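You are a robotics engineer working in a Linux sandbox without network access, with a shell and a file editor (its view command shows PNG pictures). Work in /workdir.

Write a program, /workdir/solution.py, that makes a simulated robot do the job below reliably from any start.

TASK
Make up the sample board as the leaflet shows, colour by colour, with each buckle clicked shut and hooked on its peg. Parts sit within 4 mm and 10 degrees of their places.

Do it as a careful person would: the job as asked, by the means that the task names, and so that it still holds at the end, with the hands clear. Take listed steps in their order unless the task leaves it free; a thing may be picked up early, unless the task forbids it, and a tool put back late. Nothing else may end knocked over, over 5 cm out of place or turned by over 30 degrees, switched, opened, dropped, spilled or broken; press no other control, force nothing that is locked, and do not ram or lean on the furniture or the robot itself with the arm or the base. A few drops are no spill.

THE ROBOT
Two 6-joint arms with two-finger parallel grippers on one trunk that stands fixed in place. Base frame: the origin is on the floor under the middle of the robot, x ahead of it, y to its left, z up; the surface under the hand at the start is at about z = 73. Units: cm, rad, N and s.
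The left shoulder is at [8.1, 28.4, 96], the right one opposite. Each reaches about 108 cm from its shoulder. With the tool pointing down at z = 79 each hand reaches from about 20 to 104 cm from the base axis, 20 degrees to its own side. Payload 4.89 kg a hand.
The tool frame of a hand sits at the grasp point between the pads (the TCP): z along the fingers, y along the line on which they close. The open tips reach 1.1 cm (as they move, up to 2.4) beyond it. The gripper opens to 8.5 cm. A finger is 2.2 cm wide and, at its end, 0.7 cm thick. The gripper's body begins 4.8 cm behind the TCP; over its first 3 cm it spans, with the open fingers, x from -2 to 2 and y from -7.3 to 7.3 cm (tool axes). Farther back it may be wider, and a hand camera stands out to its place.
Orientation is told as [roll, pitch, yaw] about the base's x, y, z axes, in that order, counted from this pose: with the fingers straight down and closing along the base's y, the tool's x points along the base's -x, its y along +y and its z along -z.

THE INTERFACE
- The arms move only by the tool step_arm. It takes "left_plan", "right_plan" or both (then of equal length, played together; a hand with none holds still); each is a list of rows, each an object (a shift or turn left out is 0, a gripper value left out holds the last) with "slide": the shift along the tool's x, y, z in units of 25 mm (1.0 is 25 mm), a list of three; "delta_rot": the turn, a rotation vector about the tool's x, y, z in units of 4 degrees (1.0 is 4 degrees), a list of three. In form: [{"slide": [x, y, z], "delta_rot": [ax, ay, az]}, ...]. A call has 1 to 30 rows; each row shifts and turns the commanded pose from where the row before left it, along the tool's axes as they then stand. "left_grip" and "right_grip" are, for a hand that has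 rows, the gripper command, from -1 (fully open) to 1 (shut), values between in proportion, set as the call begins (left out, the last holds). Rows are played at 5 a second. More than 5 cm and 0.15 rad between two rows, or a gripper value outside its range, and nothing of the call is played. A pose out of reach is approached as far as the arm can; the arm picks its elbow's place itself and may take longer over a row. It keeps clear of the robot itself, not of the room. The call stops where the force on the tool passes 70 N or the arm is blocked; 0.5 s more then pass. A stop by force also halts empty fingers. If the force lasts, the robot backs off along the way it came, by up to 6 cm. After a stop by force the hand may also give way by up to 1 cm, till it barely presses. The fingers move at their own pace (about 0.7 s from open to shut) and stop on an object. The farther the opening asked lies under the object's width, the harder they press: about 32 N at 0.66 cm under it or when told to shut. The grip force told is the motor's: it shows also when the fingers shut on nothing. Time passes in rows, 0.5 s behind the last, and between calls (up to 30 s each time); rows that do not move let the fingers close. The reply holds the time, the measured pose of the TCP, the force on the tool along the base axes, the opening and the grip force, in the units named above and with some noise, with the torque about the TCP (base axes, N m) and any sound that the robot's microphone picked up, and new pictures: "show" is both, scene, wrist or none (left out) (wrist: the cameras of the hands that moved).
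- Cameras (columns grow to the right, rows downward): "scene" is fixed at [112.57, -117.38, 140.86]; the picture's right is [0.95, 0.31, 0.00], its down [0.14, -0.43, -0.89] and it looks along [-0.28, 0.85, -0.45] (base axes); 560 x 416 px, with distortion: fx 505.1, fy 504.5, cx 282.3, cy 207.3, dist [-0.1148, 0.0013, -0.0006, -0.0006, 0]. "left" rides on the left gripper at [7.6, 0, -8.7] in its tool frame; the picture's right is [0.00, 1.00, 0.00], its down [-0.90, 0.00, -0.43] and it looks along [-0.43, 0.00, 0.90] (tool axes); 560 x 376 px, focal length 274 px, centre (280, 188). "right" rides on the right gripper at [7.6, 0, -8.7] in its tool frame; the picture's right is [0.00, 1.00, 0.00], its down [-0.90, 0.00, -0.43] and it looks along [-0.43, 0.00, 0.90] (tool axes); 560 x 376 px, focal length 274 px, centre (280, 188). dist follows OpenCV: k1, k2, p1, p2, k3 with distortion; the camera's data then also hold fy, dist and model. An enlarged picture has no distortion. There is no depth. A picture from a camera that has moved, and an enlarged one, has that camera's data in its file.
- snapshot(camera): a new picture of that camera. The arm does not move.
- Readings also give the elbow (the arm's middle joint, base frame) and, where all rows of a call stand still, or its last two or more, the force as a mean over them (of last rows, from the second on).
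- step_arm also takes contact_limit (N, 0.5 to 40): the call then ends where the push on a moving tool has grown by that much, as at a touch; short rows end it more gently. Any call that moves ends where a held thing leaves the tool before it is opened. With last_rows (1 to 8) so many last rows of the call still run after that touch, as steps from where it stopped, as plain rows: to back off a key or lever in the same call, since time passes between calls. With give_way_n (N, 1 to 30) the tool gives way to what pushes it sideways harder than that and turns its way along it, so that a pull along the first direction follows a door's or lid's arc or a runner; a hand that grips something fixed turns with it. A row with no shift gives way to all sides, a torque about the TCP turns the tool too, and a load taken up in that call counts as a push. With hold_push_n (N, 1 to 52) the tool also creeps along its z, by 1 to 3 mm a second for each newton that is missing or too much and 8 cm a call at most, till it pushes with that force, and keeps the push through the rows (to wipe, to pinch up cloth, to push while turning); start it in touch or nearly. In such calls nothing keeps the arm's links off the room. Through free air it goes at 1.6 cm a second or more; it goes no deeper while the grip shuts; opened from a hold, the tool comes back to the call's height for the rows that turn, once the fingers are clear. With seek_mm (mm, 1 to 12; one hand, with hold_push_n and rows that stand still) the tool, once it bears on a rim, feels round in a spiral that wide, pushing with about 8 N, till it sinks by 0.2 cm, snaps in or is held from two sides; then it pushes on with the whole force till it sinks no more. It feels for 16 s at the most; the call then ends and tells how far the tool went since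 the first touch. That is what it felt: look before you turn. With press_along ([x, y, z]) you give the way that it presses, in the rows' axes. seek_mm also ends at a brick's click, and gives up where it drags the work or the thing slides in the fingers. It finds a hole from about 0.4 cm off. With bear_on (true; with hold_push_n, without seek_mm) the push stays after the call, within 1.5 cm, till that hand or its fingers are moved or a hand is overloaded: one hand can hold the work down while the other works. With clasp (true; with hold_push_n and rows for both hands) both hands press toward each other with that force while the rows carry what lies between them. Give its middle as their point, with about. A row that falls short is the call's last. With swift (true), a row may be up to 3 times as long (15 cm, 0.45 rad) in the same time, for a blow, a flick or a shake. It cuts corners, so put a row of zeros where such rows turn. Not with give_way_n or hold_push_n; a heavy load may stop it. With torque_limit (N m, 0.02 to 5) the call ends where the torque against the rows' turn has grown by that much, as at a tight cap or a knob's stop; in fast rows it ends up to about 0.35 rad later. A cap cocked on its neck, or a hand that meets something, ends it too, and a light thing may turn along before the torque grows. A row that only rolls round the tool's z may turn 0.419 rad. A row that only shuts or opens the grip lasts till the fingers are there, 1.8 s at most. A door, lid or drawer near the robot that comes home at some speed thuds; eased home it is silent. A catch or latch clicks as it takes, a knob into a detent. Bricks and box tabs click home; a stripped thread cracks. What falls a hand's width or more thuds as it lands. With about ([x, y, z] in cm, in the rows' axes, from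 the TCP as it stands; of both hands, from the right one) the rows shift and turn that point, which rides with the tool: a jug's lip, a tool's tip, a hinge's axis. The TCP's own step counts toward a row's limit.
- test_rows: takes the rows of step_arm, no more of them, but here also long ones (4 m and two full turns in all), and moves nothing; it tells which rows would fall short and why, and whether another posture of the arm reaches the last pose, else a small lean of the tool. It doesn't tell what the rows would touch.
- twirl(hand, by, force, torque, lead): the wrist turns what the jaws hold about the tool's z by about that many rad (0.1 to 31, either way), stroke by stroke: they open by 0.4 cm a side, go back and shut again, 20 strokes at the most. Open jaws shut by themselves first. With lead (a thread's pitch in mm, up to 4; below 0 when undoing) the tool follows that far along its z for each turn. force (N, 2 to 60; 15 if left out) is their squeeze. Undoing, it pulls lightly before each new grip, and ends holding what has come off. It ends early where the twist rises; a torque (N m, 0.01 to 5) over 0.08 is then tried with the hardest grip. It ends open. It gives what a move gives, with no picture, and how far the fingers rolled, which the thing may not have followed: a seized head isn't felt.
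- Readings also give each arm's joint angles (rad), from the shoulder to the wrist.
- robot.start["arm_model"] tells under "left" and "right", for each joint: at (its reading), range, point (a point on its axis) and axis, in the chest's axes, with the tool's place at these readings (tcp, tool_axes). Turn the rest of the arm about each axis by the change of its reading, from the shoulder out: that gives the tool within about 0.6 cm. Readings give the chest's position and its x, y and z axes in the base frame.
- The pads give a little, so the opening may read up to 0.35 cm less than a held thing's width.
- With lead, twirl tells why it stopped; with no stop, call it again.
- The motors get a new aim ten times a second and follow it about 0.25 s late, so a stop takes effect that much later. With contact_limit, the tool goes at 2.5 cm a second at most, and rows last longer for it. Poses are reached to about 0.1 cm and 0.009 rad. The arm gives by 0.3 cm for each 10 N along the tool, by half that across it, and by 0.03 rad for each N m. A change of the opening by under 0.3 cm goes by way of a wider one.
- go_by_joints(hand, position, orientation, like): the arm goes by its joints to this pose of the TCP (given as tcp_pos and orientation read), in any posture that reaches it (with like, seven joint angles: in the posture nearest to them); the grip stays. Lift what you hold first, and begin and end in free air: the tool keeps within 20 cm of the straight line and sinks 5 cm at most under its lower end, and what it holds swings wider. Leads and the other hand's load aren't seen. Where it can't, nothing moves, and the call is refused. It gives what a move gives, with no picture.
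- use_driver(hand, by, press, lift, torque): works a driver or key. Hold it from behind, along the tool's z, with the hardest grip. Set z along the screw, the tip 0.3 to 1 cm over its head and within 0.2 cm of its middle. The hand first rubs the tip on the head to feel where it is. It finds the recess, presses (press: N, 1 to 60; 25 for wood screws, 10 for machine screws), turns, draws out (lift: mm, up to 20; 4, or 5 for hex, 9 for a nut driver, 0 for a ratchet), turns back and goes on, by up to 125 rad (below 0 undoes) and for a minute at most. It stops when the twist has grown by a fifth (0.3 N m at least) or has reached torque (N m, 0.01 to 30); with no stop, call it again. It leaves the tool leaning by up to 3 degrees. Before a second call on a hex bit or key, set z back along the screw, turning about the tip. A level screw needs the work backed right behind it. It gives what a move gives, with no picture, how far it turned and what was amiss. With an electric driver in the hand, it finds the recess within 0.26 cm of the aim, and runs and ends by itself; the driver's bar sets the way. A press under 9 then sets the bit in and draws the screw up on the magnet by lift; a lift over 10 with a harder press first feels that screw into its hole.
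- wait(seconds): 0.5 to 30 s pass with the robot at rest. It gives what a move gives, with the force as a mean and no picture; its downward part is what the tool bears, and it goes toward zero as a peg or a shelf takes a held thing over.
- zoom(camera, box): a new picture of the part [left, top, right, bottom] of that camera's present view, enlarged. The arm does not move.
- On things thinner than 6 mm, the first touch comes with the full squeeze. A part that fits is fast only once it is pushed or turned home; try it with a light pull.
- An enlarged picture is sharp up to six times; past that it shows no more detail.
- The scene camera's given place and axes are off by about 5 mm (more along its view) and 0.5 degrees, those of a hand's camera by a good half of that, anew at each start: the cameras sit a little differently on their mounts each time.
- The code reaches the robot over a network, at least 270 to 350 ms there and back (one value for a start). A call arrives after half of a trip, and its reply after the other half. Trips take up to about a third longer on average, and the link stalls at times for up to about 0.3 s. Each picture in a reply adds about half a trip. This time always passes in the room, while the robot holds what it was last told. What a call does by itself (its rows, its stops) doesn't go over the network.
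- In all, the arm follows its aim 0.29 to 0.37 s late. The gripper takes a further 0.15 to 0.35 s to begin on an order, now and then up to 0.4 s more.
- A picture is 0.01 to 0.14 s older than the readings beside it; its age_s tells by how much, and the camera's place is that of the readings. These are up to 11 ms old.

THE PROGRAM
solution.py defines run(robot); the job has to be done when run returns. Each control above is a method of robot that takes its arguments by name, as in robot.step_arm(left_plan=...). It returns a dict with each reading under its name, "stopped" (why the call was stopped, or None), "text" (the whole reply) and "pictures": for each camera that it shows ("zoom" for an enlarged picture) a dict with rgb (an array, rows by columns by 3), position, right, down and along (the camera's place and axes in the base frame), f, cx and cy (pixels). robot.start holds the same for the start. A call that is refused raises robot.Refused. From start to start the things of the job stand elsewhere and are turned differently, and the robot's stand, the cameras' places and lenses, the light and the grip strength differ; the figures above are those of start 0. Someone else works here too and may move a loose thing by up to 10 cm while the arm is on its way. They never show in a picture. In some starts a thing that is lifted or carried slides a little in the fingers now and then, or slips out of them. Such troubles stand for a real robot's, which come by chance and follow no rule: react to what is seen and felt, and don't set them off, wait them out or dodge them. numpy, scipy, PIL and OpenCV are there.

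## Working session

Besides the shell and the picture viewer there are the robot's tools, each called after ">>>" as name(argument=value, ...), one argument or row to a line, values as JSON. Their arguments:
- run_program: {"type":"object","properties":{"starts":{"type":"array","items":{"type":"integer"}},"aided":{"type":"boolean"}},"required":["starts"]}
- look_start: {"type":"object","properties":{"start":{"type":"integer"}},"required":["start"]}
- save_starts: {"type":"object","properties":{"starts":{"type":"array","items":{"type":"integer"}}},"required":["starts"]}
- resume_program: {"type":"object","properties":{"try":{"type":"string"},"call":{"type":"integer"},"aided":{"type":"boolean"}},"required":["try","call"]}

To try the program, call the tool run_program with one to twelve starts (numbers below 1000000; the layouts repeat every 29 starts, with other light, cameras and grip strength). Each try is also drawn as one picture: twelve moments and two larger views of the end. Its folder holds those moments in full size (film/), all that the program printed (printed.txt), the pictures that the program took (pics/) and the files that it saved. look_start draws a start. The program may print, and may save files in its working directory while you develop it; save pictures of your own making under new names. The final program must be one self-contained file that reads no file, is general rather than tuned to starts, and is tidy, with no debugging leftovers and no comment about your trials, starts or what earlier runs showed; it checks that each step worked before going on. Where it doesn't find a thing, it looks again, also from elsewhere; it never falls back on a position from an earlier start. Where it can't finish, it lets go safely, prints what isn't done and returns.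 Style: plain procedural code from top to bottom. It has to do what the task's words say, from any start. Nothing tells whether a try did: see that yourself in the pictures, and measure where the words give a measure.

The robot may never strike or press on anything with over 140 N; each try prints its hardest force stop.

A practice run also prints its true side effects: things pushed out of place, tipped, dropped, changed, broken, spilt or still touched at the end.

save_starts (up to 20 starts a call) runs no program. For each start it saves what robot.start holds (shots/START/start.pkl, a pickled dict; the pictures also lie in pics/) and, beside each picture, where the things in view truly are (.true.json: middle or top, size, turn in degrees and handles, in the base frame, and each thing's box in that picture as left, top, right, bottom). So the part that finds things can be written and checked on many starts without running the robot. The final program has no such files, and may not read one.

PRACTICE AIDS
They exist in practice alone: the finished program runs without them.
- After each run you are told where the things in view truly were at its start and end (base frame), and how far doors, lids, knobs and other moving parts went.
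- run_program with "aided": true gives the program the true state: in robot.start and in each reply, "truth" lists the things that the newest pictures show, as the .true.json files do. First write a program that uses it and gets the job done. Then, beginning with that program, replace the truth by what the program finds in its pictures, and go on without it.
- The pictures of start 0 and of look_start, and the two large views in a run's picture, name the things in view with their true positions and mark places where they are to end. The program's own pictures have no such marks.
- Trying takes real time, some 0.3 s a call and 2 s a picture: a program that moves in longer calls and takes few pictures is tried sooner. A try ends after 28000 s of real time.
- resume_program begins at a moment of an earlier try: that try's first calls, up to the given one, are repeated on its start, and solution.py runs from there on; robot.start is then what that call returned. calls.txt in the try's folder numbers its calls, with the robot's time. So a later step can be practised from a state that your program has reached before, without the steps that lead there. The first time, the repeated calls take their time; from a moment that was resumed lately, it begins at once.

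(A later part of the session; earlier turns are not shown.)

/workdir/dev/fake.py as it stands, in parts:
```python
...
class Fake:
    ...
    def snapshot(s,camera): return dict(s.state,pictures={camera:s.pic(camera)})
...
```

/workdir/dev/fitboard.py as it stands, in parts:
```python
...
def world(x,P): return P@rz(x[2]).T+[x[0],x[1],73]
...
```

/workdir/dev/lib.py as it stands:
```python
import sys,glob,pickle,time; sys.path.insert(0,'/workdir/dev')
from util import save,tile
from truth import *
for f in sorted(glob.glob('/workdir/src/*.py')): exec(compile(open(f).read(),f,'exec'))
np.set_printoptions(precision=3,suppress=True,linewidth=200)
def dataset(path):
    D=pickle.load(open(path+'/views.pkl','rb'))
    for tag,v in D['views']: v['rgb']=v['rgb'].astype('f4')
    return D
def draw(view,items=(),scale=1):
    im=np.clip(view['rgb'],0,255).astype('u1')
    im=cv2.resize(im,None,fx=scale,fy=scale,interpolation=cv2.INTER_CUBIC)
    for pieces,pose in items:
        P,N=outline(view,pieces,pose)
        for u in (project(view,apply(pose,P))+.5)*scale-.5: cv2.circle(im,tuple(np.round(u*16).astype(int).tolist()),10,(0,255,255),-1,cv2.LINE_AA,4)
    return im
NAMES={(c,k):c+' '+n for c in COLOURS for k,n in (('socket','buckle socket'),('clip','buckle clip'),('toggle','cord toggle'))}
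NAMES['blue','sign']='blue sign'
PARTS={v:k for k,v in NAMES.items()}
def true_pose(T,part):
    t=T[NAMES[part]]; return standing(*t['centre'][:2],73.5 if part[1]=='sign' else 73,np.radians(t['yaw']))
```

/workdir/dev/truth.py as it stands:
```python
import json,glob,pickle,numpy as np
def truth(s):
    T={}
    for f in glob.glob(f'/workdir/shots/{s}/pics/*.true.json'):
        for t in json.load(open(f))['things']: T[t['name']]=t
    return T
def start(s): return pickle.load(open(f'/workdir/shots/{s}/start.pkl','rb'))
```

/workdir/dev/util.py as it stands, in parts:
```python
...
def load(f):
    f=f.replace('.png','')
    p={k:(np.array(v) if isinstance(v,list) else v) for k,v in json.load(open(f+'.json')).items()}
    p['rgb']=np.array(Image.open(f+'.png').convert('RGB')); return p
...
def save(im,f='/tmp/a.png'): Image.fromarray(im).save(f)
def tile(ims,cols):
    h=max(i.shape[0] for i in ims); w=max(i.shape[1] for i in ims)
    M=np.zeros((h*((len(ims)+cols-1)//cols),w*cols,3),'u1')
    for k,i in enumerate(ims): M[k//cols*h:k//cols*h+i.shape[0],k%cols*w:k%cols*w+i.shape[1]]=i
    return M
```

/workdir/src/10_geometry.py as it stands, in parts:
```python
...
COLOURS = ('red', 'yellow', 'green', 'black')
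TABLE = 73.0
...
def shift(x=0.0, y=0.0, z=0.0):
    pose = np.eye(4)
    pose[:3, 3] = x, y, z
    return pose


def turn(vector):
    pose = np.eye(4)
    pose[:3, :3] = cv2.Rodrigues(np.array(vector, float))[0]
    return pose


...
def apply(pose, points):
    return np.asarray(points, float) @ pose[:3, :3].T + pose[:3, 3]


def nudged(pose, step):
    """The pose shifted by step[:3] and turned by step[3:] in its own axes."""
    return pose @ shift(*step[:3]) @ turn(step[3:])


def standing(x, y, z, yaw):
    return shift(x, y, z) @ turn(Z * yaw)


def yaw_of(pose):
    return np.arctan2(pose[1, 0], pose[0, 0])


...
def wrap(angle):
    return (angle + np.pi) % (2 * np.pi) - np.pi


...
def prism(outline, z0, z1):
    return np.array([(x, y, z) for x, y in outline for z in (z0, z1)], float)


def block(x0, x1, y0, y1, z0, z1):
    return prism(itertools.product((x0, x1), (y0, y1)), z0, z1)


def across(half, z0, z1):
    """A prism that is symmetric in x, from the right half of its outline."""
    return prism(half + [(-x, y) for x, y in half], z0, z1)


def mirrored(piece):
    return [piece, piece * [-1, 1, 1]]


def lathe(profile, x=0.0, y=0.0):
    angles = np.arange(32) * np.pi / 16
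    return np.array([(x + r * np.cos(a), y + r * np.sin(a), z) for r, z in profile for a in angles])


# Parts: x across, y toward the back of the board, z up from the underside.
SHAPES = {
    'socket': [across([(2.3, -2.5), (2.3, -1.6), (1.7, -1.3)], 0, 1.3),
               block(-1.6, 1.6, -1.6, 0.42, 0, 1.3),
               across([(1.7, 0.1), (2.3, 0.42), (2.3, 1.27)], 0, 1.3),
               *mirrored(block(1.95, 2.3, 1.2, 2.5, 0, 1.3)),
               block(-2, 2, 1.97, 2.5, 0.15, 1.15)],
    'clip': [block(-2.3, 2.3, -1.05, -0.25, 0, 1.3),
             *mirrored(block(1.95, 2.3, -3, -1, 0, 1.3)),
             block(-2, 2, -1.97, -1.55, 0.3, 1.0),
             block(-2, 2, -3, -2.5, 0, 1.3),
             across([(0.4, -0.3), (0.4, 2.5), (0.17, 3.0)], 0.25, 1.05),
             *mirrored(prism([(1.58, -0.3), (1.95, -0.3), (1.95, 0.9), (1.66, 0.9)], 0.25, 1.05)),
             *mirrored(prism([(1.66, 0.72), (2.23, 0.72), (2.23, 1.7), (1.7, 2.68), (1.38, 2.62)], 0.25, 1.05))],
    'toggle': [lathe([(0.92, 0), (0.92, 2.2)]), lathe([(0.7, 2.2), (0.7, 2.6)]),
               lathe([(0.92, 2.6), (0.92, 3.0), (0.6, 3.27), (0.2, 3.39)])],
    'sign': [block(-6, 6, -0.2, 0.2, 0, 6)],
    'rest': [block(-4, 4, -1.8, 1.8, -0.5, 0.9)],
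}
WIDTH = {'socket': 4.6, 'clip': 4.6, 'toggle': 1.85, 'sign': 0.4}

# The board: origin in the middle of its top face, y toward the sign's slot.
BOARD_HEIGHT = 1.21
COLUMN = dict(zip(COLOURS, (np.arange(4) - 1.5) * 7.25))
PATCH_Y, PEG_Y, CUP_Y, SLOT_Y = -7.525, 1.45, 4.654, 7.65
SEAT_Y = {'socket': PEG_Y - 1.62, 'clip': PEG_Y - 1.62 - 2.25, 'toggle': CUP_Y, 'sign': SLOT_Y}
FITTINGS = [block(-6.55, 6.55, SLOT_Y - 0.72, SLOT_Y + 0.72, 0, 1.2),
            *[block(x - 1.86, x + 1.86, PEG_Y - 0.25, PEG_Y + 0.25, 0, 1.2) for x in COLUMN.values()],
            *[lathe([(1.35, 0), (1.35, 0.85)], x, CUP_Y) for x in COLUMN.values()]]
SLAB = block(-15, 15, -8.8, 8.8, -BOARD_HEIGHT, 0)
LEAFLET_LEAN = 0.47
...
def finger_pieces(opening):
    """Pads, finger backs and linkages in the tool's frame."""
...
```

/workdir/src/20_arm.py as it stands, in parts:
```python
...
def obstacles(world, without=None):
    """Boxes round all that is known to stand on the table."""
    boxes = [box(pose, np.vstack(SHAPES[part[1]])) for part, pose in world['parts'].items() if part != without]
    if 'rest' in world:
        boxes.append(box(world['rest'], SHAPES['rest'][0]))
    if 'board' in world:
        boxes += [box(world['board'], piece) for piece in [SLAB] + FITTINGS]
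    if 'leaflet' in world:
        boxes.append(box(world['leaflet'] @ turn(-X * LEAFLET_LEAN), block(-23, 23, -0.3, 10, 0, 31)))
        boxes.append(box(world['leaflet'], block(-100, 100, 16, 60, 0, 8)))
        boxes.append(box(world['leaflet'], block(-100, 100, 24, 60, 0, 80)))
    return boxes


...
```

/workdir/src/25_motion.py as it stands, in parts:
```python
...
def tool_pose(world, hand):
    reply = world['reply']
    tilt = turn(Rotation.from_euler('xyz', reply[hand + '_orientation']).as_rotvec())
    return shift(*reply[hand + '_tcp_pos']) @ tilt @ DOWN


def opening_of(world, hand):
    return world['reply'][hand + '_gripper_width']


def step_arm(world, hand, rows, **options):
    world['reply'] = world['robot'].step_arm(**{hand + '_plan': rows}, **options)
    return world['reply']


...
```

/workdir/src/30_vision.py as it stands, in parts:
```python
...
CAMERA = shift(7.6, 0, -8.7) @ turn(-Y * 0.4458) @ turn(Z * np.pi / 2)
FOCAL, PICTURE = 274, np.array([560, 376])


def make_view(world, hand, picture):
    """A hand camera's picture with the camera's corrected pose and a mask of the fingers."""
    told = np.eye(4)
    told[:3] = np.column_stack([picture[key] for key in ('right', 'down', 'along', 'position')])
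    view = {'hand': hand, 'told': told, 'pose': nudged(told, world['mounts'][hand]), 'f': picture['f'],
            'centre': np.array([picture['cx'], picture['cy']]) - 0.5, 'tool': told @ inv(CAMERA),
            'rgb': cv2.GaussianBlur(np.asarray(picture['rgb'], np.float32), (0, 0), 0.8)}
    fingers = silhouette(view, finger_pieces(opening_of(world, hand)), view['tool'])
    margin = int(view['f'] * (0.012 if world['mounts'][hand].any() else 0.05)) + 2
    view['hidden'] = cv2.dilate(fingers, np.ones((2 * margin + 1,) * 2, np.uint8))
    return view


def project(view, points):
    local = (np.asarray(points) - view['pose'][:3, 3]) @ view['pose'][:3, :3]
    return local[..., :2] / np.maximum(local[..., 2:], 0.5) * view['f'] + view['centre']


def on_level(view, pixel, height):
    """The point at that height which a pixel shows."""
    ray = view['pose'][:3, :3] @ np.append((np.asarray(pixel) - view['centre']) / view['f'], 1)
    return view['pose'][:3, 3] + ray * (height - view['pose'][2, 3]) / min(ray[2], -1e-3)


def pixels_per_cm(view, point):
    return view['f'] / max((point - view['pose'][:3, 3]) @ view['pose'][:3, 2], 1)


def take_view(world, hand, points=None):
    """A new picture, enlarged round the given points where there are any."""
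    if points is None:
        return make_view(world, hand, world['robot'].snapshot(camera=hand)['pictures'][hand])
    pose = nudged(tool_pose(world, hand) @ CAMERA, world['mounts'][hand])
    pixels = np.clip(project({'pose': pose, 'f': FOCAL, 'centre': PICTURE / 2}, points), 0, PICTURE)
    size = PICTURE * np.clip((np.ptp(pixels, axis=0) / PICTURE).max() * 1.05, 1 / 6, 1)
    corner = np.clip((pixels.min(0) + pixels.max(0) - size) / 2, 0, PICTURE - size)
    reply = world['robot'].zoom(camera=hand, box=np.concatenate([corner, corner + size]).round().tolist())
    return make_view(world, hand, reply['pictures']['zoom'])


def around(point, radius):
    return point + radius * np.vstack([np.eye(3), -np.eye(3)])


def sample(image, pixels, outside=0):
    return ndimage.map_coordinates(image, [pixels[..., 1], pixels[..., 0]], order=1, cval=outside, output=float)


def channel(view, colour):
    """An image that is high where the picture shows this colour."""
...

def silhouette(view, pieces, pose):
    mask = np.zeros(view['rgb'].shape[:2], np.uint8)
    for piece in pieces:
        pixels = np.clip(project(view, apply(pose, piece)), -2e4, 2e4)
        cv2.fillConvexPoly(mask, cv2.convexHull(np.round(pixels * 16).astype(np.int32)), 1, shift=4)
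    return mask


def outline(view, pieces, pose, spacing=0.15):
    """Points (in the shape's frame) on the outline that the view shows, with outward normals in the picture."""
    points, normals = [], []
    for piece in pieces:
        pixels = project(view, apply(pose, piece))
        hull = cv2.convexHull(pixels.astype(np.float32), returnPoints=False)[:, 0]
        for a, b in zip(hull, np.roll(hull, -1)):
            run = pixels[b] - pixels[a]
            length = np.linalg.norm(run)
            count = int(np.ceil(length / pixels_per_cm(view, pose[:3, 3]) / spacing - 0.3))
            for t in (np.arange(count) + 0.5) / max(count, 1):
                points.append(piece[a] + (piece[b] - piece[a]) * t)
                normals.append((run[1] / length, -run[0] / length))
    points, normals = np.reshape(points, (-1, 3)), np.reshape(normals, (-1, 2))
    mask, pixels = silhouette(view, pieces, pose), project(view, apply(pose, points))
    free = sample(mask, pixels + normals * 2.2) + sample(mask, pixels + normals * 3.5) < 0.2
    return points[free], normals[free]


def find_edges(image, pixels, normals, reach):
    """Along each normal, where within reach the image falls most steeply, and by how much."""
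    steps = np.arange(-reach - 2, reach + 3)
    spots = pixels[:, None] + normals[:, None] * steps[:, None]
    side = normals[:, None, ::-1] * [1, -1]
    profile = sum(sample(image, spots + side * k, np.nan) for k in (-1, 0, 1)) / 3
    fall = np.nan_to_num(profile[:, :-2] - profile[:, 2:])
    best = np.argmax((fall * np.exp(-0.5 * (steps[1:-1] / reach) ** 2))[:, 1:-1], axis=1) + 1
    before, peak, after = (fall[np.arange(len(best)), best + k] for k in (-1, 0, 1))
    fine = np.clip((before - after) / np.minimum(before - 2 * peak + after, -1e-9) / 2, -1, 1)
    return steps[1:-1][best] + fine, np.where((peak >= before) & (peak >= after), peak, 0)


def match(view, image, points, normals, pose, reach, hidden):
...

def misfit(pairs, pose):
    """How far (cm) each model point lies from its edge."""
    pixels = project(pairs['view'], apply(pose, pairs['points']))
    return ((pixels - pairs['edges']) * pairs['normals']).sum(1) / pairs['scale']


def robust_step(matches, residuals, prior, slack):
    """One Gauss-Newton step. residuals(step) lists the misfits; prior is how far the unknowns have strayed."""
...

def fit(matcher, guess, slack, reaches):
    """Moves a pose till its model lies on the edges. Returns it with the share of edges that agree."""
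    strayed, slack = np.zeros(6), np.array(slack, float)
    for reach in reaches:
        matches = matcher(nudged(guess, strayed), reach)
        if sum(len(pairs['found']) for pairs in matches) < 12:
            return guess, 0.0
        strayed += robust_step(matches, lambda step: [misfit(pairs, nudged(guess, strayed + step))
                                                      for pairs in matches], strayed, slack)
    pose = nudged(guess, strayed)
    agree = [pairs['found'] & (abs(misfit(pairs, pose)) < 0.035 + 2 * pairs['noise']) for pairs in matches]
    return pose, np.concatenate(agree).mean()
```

```bash
cd /workdir; python3 - <<'E'
s=open('src/10_geometry.py').read()
a=s.index("SHAPES = {"); b=s.index("# The board: origin")
s=s[:a]+'''SHAPES = {
    'socket': [across([(2.28, -2.47), (2.28, -1.61), (1.6, -1.23)], 0, 1.3),
               block(-1.6, 1.6, -1.7, 0.5, 0, 1.3),
               across([(1.6, 0), (2.28, 0.47), (2.28, 1.32)], 0, 1.3),
               *mirrored(block(1.98, 2.28, 1, 2.47, 0, 1.3)),
               block(-2.1, 2.1, 2, 2.5, 0.15, 1.15)],
    'clip': [block(-2.27, 2.27, -1.07, -0.32, 0, 1.3),
             *mirrored(block(1.97, 2.27, -2.96, -0.8, 0, 1.3)),
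             block(-2.1, 2.1, -2, -1.58, 0.38, 0.92),
             block(-2.1, 2.1, -2.96, -2.52, 0.05, 1.25),
             across([(0.42, -0.4), (0.42, 2.44), (0.18, 3)], 0.3, 1),
             *mirrored(prism([(1.52, -0.4), (1.98, -0.4), (1.98, 0.9), (1.65, 0.9)], 0.3, 1)),
             *mirrored(prism([(1.65, 0.71), (2.22, 0.71), (2.22, 1.7), (1.68, 2.7), (1.38, 2.57)], 0.3, 1))],
    'toggle': [lathe([(0.95, 0), (0.95, 2.15)]), lathe([(0.7, 2), (0.7, 2.7)]),
               lathe([(0.92, 2.62), (0.92, 3.04), (0.6, 3.32), (0.2, 3.4)])],
    'sign': [block(-6, 6, -0.2, 0.2, 0, 6)],
}
WIDTH = {'socket': 4.6, 'clip': 4.6, 'toggle': 1.9, 'sign': 0.4}
HOLE_HEIGHT = 1.3
SIGN = ('blue', 'sign')
PARTS = [(colour, kind) for kind in ('socket', 'clip', 'toggle') for colour in COLOURS] + [SIGN]
REST = block(-4, 4, -1.8, 1.8, -0.5, 0.9)
LEAFLET = block(-21, 21, 0, 0.3, 0, 29.7)

'''+s[b:]
s=s.replace("PEG_Y - 1.62","PEG_Y - 1.64")
open('src/10_geometry.py','w').write(s)
s=open('src/20_arm.py').read()
s=s.replace("SHAPES['rest'][0]","REST")
open('src/20_arm.py','w').write(s)

s=open('src/30_vision.py').read()
a=s.index("def make_view"); b=s.index("def project")
s=s[:a]+'''def camera_at(world, hand, tool):
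    """The geometry of a hand camera's whole view from a tool pose."""
    return {'pose': nudged(tool @ CAMERA, world['mounts'][hand]), 'f': FOCAL, 'centre': PICTURE / 2}


def make_view(world, hand, picture):
    """A hand camera's picture with the camera's pose and a mask of the fingers."""
    tool = tool_pose(world, hand)
    view = {**camera_at(world, hand, tool), 'hand': hand, 'tool': tool, 'f': picture['f'],
            'centre': np.array([picture['cx'], picture['cy']]) - 0.5,
            'rgb': cv2.GaussianBlur(np.asarray(picture['rgb'], np.float32), (0, 0), 0.8)}
    fingers = silhouette(view, finger_pieces(opening_of(world, hand)), tool)
    view['hidden'] = grown(fingers, view['f'] * (0.012 if world['mounts'][hand].any() else 0.05) + 2)
    return view


'''+s[b:]
a=s.index("def take_view"); b=s.index("def around")
s=s[:a]+'''def take_view(world, hand, points=None):
    """A new picture, enlarged round the given points where there are any."""
    step_arm(world, hand, [{}])
    if points is None:
        return make_view(world, hand, world['robot'].snapshot(camera=hand)['pictures'][hand])
    pixels = np.clip(project(camera_at(world, hand, tool_pose(world, hand)), points), 0, PICTURE)
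    size = PICTURE * np.clip((np.ptp(pixels, axis=0) / PICTURE).max() * 1.05, 1 / 6, 1)
    corner = np.clip((pixels.min(0) + pixels.max(0) - size) / 2, 0, PICTURE - size)
    reply = world['robot'].zoom(camera=hand, box=np.concatenate([corner, corner + size]).round().tolist())
    return make_view(world, hand, reply['pictures']['zoom'])


'''+s[b:]
s=s.replace('''def sample(''','''def grown(mask, margin):
    return cv2.dilate(mask, np.ones((2 * int(margin) + 1,) * 2, np.uint8))


def sample(''')
a=s.index("def silhouette"); b=s.index("def misfit")
s=s[:a]+'''def silhouette(view, pieces, pose):
    mask = np.zeros(view['rgb'].shape[:2], np.uint8)
    for piece in pieces:
        pixels = np.clip(project(view, apply(pose, piece)), -2e4, 2e4)
        cv2.fillConvexPoly(mask, cv2.convexHull(np.round(pixels * 16).astype(np.int32)), 1, shift=4)
    return mask


def outline(view, pieces, pose, spacing=0.15):
    """Points (in the shape's frame) on the outline that the view shows, with outward normals in the picture."""
    starts, ends = [], []
    for piece in pieces:
        hull = cv2.convexHull(project(view, apply(pose, piece)).astype(np.float32), returnPoints=False)[:, 0]
        starts.append(piece[hull])
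        ends.append(piece[np.roll(hull, -1)])
    starts, ends = np.vstack(starts), np.vstack(ends)
    runs = project(view, apply(pose, ends)) - project(view, apply(pose, starts))
    lengths = np.linalg.norm(runs, axis=1)
    counts = np.clip(np.ceil(lengths / pixels_per_cm(view, pose[:3, 3]) / spacing - 0.3), 0, 200).astype(int)
    edge = np.repeat(np.arange(len(counts)), counts)
    along = (np.arange(len(edge)) - np.repeat(np.cumsum(counts) - counts, counts) + 0.5) / counts[edge]
    points = starts[edge] + (ends - starts)[edge] * along[:, None]
    normals = runs[edge, ::-1] * [1, -1] / lengths[edge, None]
    mask, pixels = silhouette(view, pieces, pose), project(view, apply(pose, points))
    free = sample(mask, pixels + normals * 2.2) + sample(mask, pixels + normals * 3.5) < 0.2
    return points[free], normals[free]


def find_edges(image, pixels, normals, reach, rising):
    """Along each normal, where within reach the image falls most steeply, and by how much.
    A rise counts too, with the weight given."""
    steps = np.arange(-reach - 2, reach + 3)
    spots = pixels[:, None] + normals[:, None] * steps[:, None]
    side = normals[:, None, ::-1] * [1, -1]
    profile = sum(sample(image, spots + side * k, np.nan) for k in (-1, 0, 1)) / 3
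    fall = np.nan_to_num(profile[:, :-2] - profile[:, 2:])
    fall = np.maximum(fall, -rising * fall)
    best = np.argmax((fall * np.exp(-0.5 * (steps[1:-1] / reach) ** 2))[:, 1:-1], axis=1) + 1
    before, peak, after = (fall[np.arange(len(best)), best + k] for k in (-1, 0, 1))
    fine = np.clip((before - after) / np.minimum(before - 2 * peak + after, -1e-9) / 2, -1, 1)
    return steps[1:-1][best] + fine, np.where((peak >= before) & (peak >= after), peak, 0)


def match(view, image, pieces, pose, reach, hidden, rising=0.0):
    """Pairs points on a shape's outline with edges in the image, up to reach (cm) away."""
    points, normals = outline(view, pieces, pose)
    pixels, scale = project(view, apply(pose, points)), pixels_per_cm(view, pose[:3, 3])
    seen = sample(hidden, pixels, 1) < 0.1
    offsets, strength = find_edges(image, pixels[seen], normals[seen], int(max(2, reach * scale)), rising)
    noise = 0.015 + 0.5 / scale
    return {'view': view, 'points': points[seen], 'normals': normals[seen], 'scale': scale, 'noise': noise,
            'edges': pixels[seen] + normals[seen] * offsets[:, None], 'found': strength > (0.012 if rising else 0.025),
            'spread': max(noise, reach / 3), 'unseen': np.sum(~seen)}


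'''+s[b:]
s=s.replace('''    return pose, np.concatenate(agree).mean()''','''    agree = np.concatenate(agree)
    return pose, agree.sum() / max(len(agree), 40, least_seen * (len(agree) + sum(m['unseen'] for m in matches)))''')
s=s.replace("def fit(matcher, guess, slack, reaches):","def fit(matcher, guess, slack, reaches, least_seen=0.0):")
s=s.replace("FOCAL, PICTURE = 274,","FOCAL, PICTURE = 273.5,")
open('src/30_vision.py','w').write(s)
E
cat > src/33_board.py <<'E'


# ---------------------------------------------------------------- finding the board and the leaflet

FLAT, LOOSE = (3, 3, 1e-3, 1e-4, 1e-4, 0.5), (1, 1, 1, 0.3, 0.3, 0.3)
COARSE, FINE = (0.9, 0.6, 0.4, 0.25, 0.15, 0.1), (0.35, 0.2, 0.12, 0.1)
PATCHES = [block(x - 2.3, x + 2.3, PATCH_Y - 0.72, PATCH_Y + 0.72, 0, 0) for x in COLUMN.values()]
RIMS = [lathe([(1.32, 0.86)], x, CUP_Y) for x in COLUMN.values()]


def cover(world, view, without=None):
    """A mask of what may hide other things: the fingers and the parts."""
    mask = np.zeros_like(view['hidden'])
    for part, pose in world['parts'].items():
        if part != without:
            mask |= silhouette(view, SHAPES[part[1]], pose)
    for hand, held in world['held'].items():
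        if held and held[0] != without:
            mask |= silhouette(view, SHAPES[held[0][1]], tool_pose(world, hand) @ held[1])
    return view['hidden'] | grown(mask, view['f'] * 0.006 + 2)


def board_matches(view, pose, reach, hidden):
    """Edge pairs for the colour patches and, once close, the rims of the cups."""
    white = channel(view, 'white')
    groups = [(-white, PATCHES)] + ([(white, RIMS)] if reach < 0.22 else [])
    return [match(view, image, pieces, pose, reach, hidden) for image, pieces in groups]


def fit_board(world, view, guess, reaches=COARSE):
    hidden = cover(world, view)
    return fit(lambda pose, reach: board_matches(view, pose, reach, hidden), guess, FLAT, reaches, 0.3)


def blobs(view, colour, height):
    """Places (at that height) and areas (cm2) of the spots of one colour."""
    image = channel(view, colour)
    if colour == 'black':
        ground = ndimage.percentile_filter(image[::8, ::8], 30, size=max(5, int(view['f'] / 32)))
        masks = [image - cv2.resize(ground, image.shape[::-1]) > level for level in (0.3, 0.14)]
    else:
        masks = [image - np.median(image) > level for level in (0.26, 0.13)]
    found = []
    for mask in masks:
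        _, _, stats, centres = cv2.connectedComponentsWithStats((mask & (view['hidden'] == 0)).astype(np.uint8))
        for stat, centre in zip(stats[1:], centres[1:]):
            point = on_level(view, centre, height)
            area = stat[cv2.CC_STAT_AREA] / pixels_per_cm(view, point) ** 2
            if stat[cv2.CC_STAT_AREA] > 8 and 0.8 < area < 110 and np.linalg.norm(point - view['pose'][:3, 3]) < 110:
                if all(np.linalg.norm(point - known) > 1 for known, _ in found):
                    found.append((point, area))
    return found


def spot_board(world, view):
    """The board's pose from its row of colour patches, or None."""
    height, white = TABLE + BOARD_HEIGHT, channel(view, 'white')
    spots = {colour: [point for point, area in blobs(view, colour, height) if area < 11] for colour in COLOURS[:3]}
    best, best_score = None, 0.7
    for first, second in itertools.combinations(COLOURS[:3], 2):
        for a, b in itertools.product(spots[first], spots[second]):
            if abs(np.linalg.norm(b - a) - (COLUMN[second] - COLUMN[first])) > 1:
                continue
            guess = standing(*a, np.arctan2(*(b - a)[1::-1])) @ shift(-COLUMN[first], -PATCH_Y)
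            inside, beside = (project(view, apply(guess, [(x + dx, PATCH_Y, 0) for x in COLUMN.values()]))
                              for dx in (0, 3.2))
            if np.sum(sample(white, beside) > 1.5 * sample(white, inside, 1)) >= 3:
                pose, score = fit_board(world, view, guess, COARSE[:4])
                if score > best_score:
                    best, best_score = pose, score
    return best


def spot_leaflet(world, view):
    """The pose of the leaflet's foot: the long edge on the table with white paper beyond it. None if unseen."""
    centre = world['board'][:3, 3] * [1, 1, 0] + Z * TABLE
    hidden = view['hidden'] | grown(silhouette(view, [SLAB] + FITTINGS, world['board']), 2)
    light = np.where(hidden, np.nan, np.log(channel(view, 'white') + 0.03))
    grid = np.stack(np.meshgrid(np.arange(-40, 40.5, 0.5), np.arange(8, 40, 0.5), 0), -1)[:, :, 0]
    best, best_score = None, 0.55
    for yaw in np.radians(np.arange(0, 360, 1.5)):
        frame = standing(*centre, yaw)
        ground = sample(light, project(view, apply(frame, grid)), np.nan)
        rise = np.clip(np.nan_to_num(np.minimum(ground[5:-1], ground[6:]) - np.maximum(ground[:-6], ground[1:-5])) / 0.2, -1, 1)
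        scores = ndimage.uniform_filter1d(rise, 84, axis=1, mode='constant')
        scores = ndimage.uniform_filter1d(scores, 4, axis=0, mode='constant')
        row, column = np.unravel_index(np.argmax(scores), scores.shape)
        if scores[row, column] > best_score:
            best, best_score = frame @ shift(grid[row, column, 0], grid[row + 3, column, 1] - 0.25), scores[row, column]
    if best is None:
        return None
    lean = turn(-X * LEAFLET_LEAN)
    pose, score = fit(lambda pose, reach: [match(view, channel(view, 'white'), [apply(lean, LEAFLET * [1, 1, 0.4])], pose, reach, hidden)],
                      best, (3, 1, 1e-3, 1e-4, 1e-4, 0.03), (2, 1.2, 0.8, 0.5))
    return pose


def calibrate(world, hand, views):
    """Fits a camera's mount and the board's pose to views from several sides. Returns the typical misfit."""
    slack = np.array(FLAT + (0.3, 0.3, 0.4, 0.006, 0.006, 0.006))
    guess, values = world['board'], np.zeros(12)

    def adopt(values):
        world['board'], world['mounts'][hand] = nudged(guess, values[:6]), values[6:]
        for view in views:
            view['pose'] = camera_at(world, hand, view['tool'])['pose']
        return world['board']

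    def residuals(step):
        pose = adopt(values + step)
        return [misfit(pairs, pose) for pairs in matches]

    for reach in (1.5, 1.2, 0.9, 0.6, 0.4, 0.25, 0.15, 0.1, 0.1):
        matches = [pairs for view in views for pairs in board_matches(view, adopt(values), reach, view['hidden'])]
        values = values + robust_step(matches, residuals, values, slack)
    errors = residuals(0)
    return max(np.median(abs(error)) for error in errors[::2] if len(error) > 20)
E
cat > src/36_parts.py <<'E'


# ---------------------------------------------------------------- finding the parts

def top_faces(kind):
    return [piece[piece[:, 2] == piece[:, 2].max()] for piece in SHAPES[kind]]


def part_matches(view, part, pose, reach, hidden):
    """Edge pairs for a part. A black one may shine as light as the table, so its top face's edges are used too."""
    colour, kind = part
    image = channel(view, colour)
    if colour != 'black':
        return [match(view, image, SHAPES[kind], pose, reach, hidden)]
    shapes = [SHAPES[kind]] + ([] if kind == 'toggle' else [top_faces(kind)])
    return [match(view, image, pieces, pose, reach, hidden, 0.7) for pieces in shapes]


def colour_within(view, mask, hidden):
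    """The colour that stands out inside a mask."""
    inside = (mask > 0) & (hidden == 0)
    if inside.sum() < 10:
        return None
    excess = {colour: np.median(channel(view, colour)[inside]) - np.median(channel(view, colour)[::4, ::4]).clip(-0.1, 0.1)
              for colour in ('red', 'yellow', 'green', 'blue')}
    strongest = max(excess, key=excess.get)
    return strongest if excess[strongest] > 0.17 else 'black'


def fit_part(views, part, guess, slack=FLAT, reaches=FINE, masks=None):
    """A part's pose near the guess, and how well it agrees with the pictures (0 to 1)."""
    masks = masks or [view['hidden'] for view in views]
    pose, score = fit(lambda pose, reach: [pairs for view, mask in zip(views, masks) for pairs in
                                           part_matches(view, part, pose, reach, mask)], guess, slack, reaches, 0.6)
    right = colour_within(views[0], silhouette(views[0], SHAPES[part[1]], pose), masks[0]) == part[0]
    return pose, score * right


def cutout(view, point, radius, scale=10):
    """A small view round a point, with so many pixels per cm."""
    zoom, size = scale / pixels_per_cm(view, point), int(2 * radius * scale)
    offset = size / 2 - project(view, point) * zoom
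    warp = np.column_stack([np.eye(2) * zoom, offset])
    rgb = cv2.GaussianBlur(view['rgb'], (0, 0), 0.4 / zoom) if zoom < 0.6 else view['rgb']
    return {'pose': view['pose'], 'f': view['f'] * zoom, 'centre': view['centre'] * zoom + offset,
            'rgb': cv2.warpAffine(rgb, warp, (size, size), borderMode=cv2.BORDER_REPLICATE),
            'hidden': cv2.warpAffine(view['hidden'], warp, (size, size), flags=cv2.INTER_NEAREST, borderValue=1)}


def edge_field(image, floor):
    """The direction of the image's edges as a two-channel field, the same for a rise as for a fall."""
    dx, dy = (cv2.Sobel(image.astype(np.float32), -1, a, b, scale=1 / 8) for a, b in ((1, 0), (0, 1)))
    field = np.dstack([dx * dx - dy * dy, 2 * dx * dy]) / (dx * dx + dy * dy + floor ** 2)[..., None]
    return cv2.GaussianBlur(field, (0, 0), 1.2)


def search(view, part, guesses, radius):
    """Slides each guessed pose up to radius (cm) over the picture; returns them, the best fitting first."""
    kind = part[1]
    corners = np.vstack(SHAPES[kind])
    middle, extent = (corners.min(0) + corners.max(0)) / 2, np.linalg.norm(np.ptp(corners, axis=0)) / 2 + 0.4
    centre = apply(guesses[0], middle)
    window, stamp = cutout(view, centre, extent + radius), cutout(view, centre, extent)
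    field = edge_field(channel(window, part[0]), 0.012) * (grown(window['hidden'], 1) == 0)[..., None]
    shapes = [SHAPES[kind]] + ([top_faces(kind)] if part[0] == 'black' and kind != 'toggle' else [])
    found = []
    for guess in guesses:
        guess = shift(*(centre - apply(guess, middle)) * [1, 1, 0]) @ guess
        pattern = edge_field(cv2.GaussianBlur(sum(silhouette(stamp, pieces, guess) for pieces in shapes)
                                              .astype(np.float32), (0, 0), 0.7), 0.1)
        scores = cv2.matchTemplate(field, pattern, cv2.TM_CCORR) / ((pattern ** 2).sum() + 1)
        _, score, _, spot = cv2.minMaxLoc(scores)
        seen = apply(guess, middle)
        moved = on_level(window, project(stamp, seen) + spot, seen[2]) - seen
        found.append((score, shift(*moved) @ guess))
    return [pose for _, pose in sorted(found, key=lambda entry: -entry[0])]


def turned_copies(kind, point, lying=False):
    """Poses in which a part may stand (or lie, once fallen) on a level at the point."""
    tipped = shift(z=WIDTH[kind] / 2) @ turn(X * np.pi / 2) if lying else np.eye(4)
    count = 1 if kind == 'toggle' and not lying else 48
    return [standing(*point, yaw) @ tipped for yaw in np.arange(count // (2 if kind == 'sign' else 1) or 1) * np.pi / 24]


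def sightings(view, part, heights, lying=False, near=None):
    """Scored poses of everything in the view that looks like the part."""
    colour, kind = part
    rise = {'socket': 0.8, 'clip': 0.8, 'toggle': 1.7, 'sign': 3}[kind] if not lying else WIDTH[kind] / 2
    found = []
    for height in heights:
        for point, area in blobs(view, colour, height + rise):
            if colour != 'black' and area < {'socket': 6, 'clip': 5, 'toggle': 1, 'sign': 3}[kind]:
                continue
            if near is not None and np.linalg.norm((point - near[0])[:2]) > near[1]:
                continue
            guesses = turned_copies(kind, (*point[:2], height), lying)
            centre = np.vstack(SHAPES[kind]).mean(0)
            guesses = [shift(*(point - apply(guesses[0], centre)) * [1, 1, 0]) @ guess for guess in guesses]
            for guess in search(view, part, guesses, 3)[:2]:
                found.append(fit_part([view], part, guess, level_slack(guess))[::-1])
    return sorted(found, key=lambda entry: -entry[0])


def level_slack(pose):
    """How freely a part that rests on a level can shift and turn, in its own axes."""
    up = abs(pose[2, :3]) > 0.7
    return np.concatenate([np.where(up, 1e-3, 3), np.where(up, 0.5, 1e-4)])


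def hole_profile(view, pose):
    """How much darker the toggle's side is at its hole's height, for each degree of a half turn; NaN where unseen."""
    angles = np.radians(np.arange(360))
    rim = np.column_stack([np.cos(angles), np.sin(angles), 0 * angles])
    light = np.log(view['rgb'].sum(2) + 20)

    def band(heights):
        return np.mean([sample(light, project(view, pose[:3, 3] + rim * 0.95 + Z * z), np.nan) for z in heights], 0)

    depth = np.minimum(band((0.6, 0.75)), band((1.8, 1.9))) - band(HOLE_HEIGHT + np.array([-0.12, 0, 0.12]))
    toward = (view['pose'][:3, 3] - pose[:3, 3]) * [1, 1, 0]
    facing = rim @ toward / np.linalg.norm(toward)
    return np.nanmax(np.where(facing > 0.4, depth, -1).reshape(2, 180), axis=0)
E
cat > /tmp/t1.py <<'E'
import sys; sys.path.insert(0,'/workdir/dev')
from lib import *
for s in (3,10,12,17,19):
  D=pickle.load(open(f'/tmp/D{s}.pkl','rb')); t0=time.time()
  best={};false={}
  for t,v in D['views']:
    if t!='survey2': continue
    for part in PARTS.values():
        P=true_pose(D['truth'],part)
        for sc,pose in sightings(v,part,[73.5 if part[1]=='sign' else 73]):
            d=np.linalg.norm((pose-P)[:2,3]); a=abs(wrap((yaw_of(pose)-yaw_of(P))*(2 if part[1]=='sign' else 1))) if part[1]!='toggle' else 0
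            if d<.6 and a<.15: best[part]=max(best.get(part,(0,)),(sc,d,a))
            else: false[part]=max(false.get(part,(0,)),(sc,d,a))
  print(s,'%.0fs'%(time.time()-t0))
  print('  '+' '.join('%s%s %.2f/%.2f(%.2f)'%(p[0][:3],p[1][0].upper(),best.get(p,(0,0))[0],false.get(p,(0,))[0],best.get(p,(0,0))[1]) for p in PARTS.values()))
E
python3 /tmp/t1.py
```

```text
3 27s
  redS 0.79/0.50(0.07) redC 0.86/0.26(0.25) redT 0.00/0.52(0.00) yelS 0.75/0.51(0.22) yelC 0.75/0.33(0.06) yelT 0.55/0.49(0.08) greS 0.82/0.37(0.07) greC 0.44/0.34(0.33) greT 0.77/0.62(0.24) blaS 0.76/0.63(0.23) blaC 0.00/0.47(0.00) blaT 0.80/0.74(0.15) bluS 0.64/0.20(0.26)
10 22s
  redS 0.78/0.28(0.13) redC 0.00/0.22(0.00) redT 0.00/0.57(0.00) yelS 0.69/0.35(0.15) yelC 0.68/0.34(0.07) yelT 0.00/0.59(0.00) greS 0.78/0.22(0.14) greC 0.43/0.42(0.10) greT 0.00/0.63(0.00) blaS 0.66/0.59(0.00) blaC 0.00/0.51(0.00) blaT 0.00/0.77(0.00) bluS 0.00/0.00(0.00)
12 22s
  redS 0.86/0.40(0.14) redC 0.56/0.28(0.09) redT 0.80/0.39(0.08) yelS 0.61/0.43(0.10) yelC 0.76/0.24(0.12) yelT 0.00/0.29(0.00) greS 0.73/0.18(0.05) greC 0.46/0.29(0.06) greT 0.44/0.44(0.07) blaS 0.68/0.50(0.06) blaC 0.00/0.47(0.00) blaT 0.00/0.70(0.00) bluS 0.00/0.00(0.00)
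17 24s
  redS 0.74/0.36(0.11) redC 0.62/0.39(0.15) redT 0.79/0.27(0.28) yelS 0.70/0.49(0.06) yelC 0.81/0.40(0.08) yelT 0.74/0.33(0.17) greS 0.79/0.49(0.10) greC 0.79/0.37(0.09) greT 0.00/0.37(0.00) blaS 0.82/0.51(0.16) blaC 0.00/0.41(0.00) blaT 0.94/0.65(0.22) bluS 0.00/0.19(0.00)
19 31s
  redS 0.79/0.00(0.10) redC 0.00/0.24(0.00) redT 0.00/0.35(0.00) yelS 0.79/0.46(0.21) yelC 0.78/0.29(0.28) yelT 0.75/0.48(0.26) greS 0.74/0.35(0.19) greC 0.50/0.36(0.04) greT 0.79/0.47(0.21) blaS 0.79/0.55(0.17) blaC 0.00/0.53(0.00) blaT 0.00/0.76(0.00) bluS 0.83/0.00(0.12)
```

```bash
cd /workdir; cat > /tmp/t2.py <<'E'
import sys; sys.path.insert(0,'/workdir/dev')
from lib import *
ims=[]
for s in (3,10,19):
  D=pickle.load(open(f'/tmp/D{s}.pkl','rb'))
  for t,v in D['views']:
    if t=='survey2': ims.append(draw(v))
save(tile(ims,3))
E
python3 /tmp/t2.py
```

```text
(no output)
```

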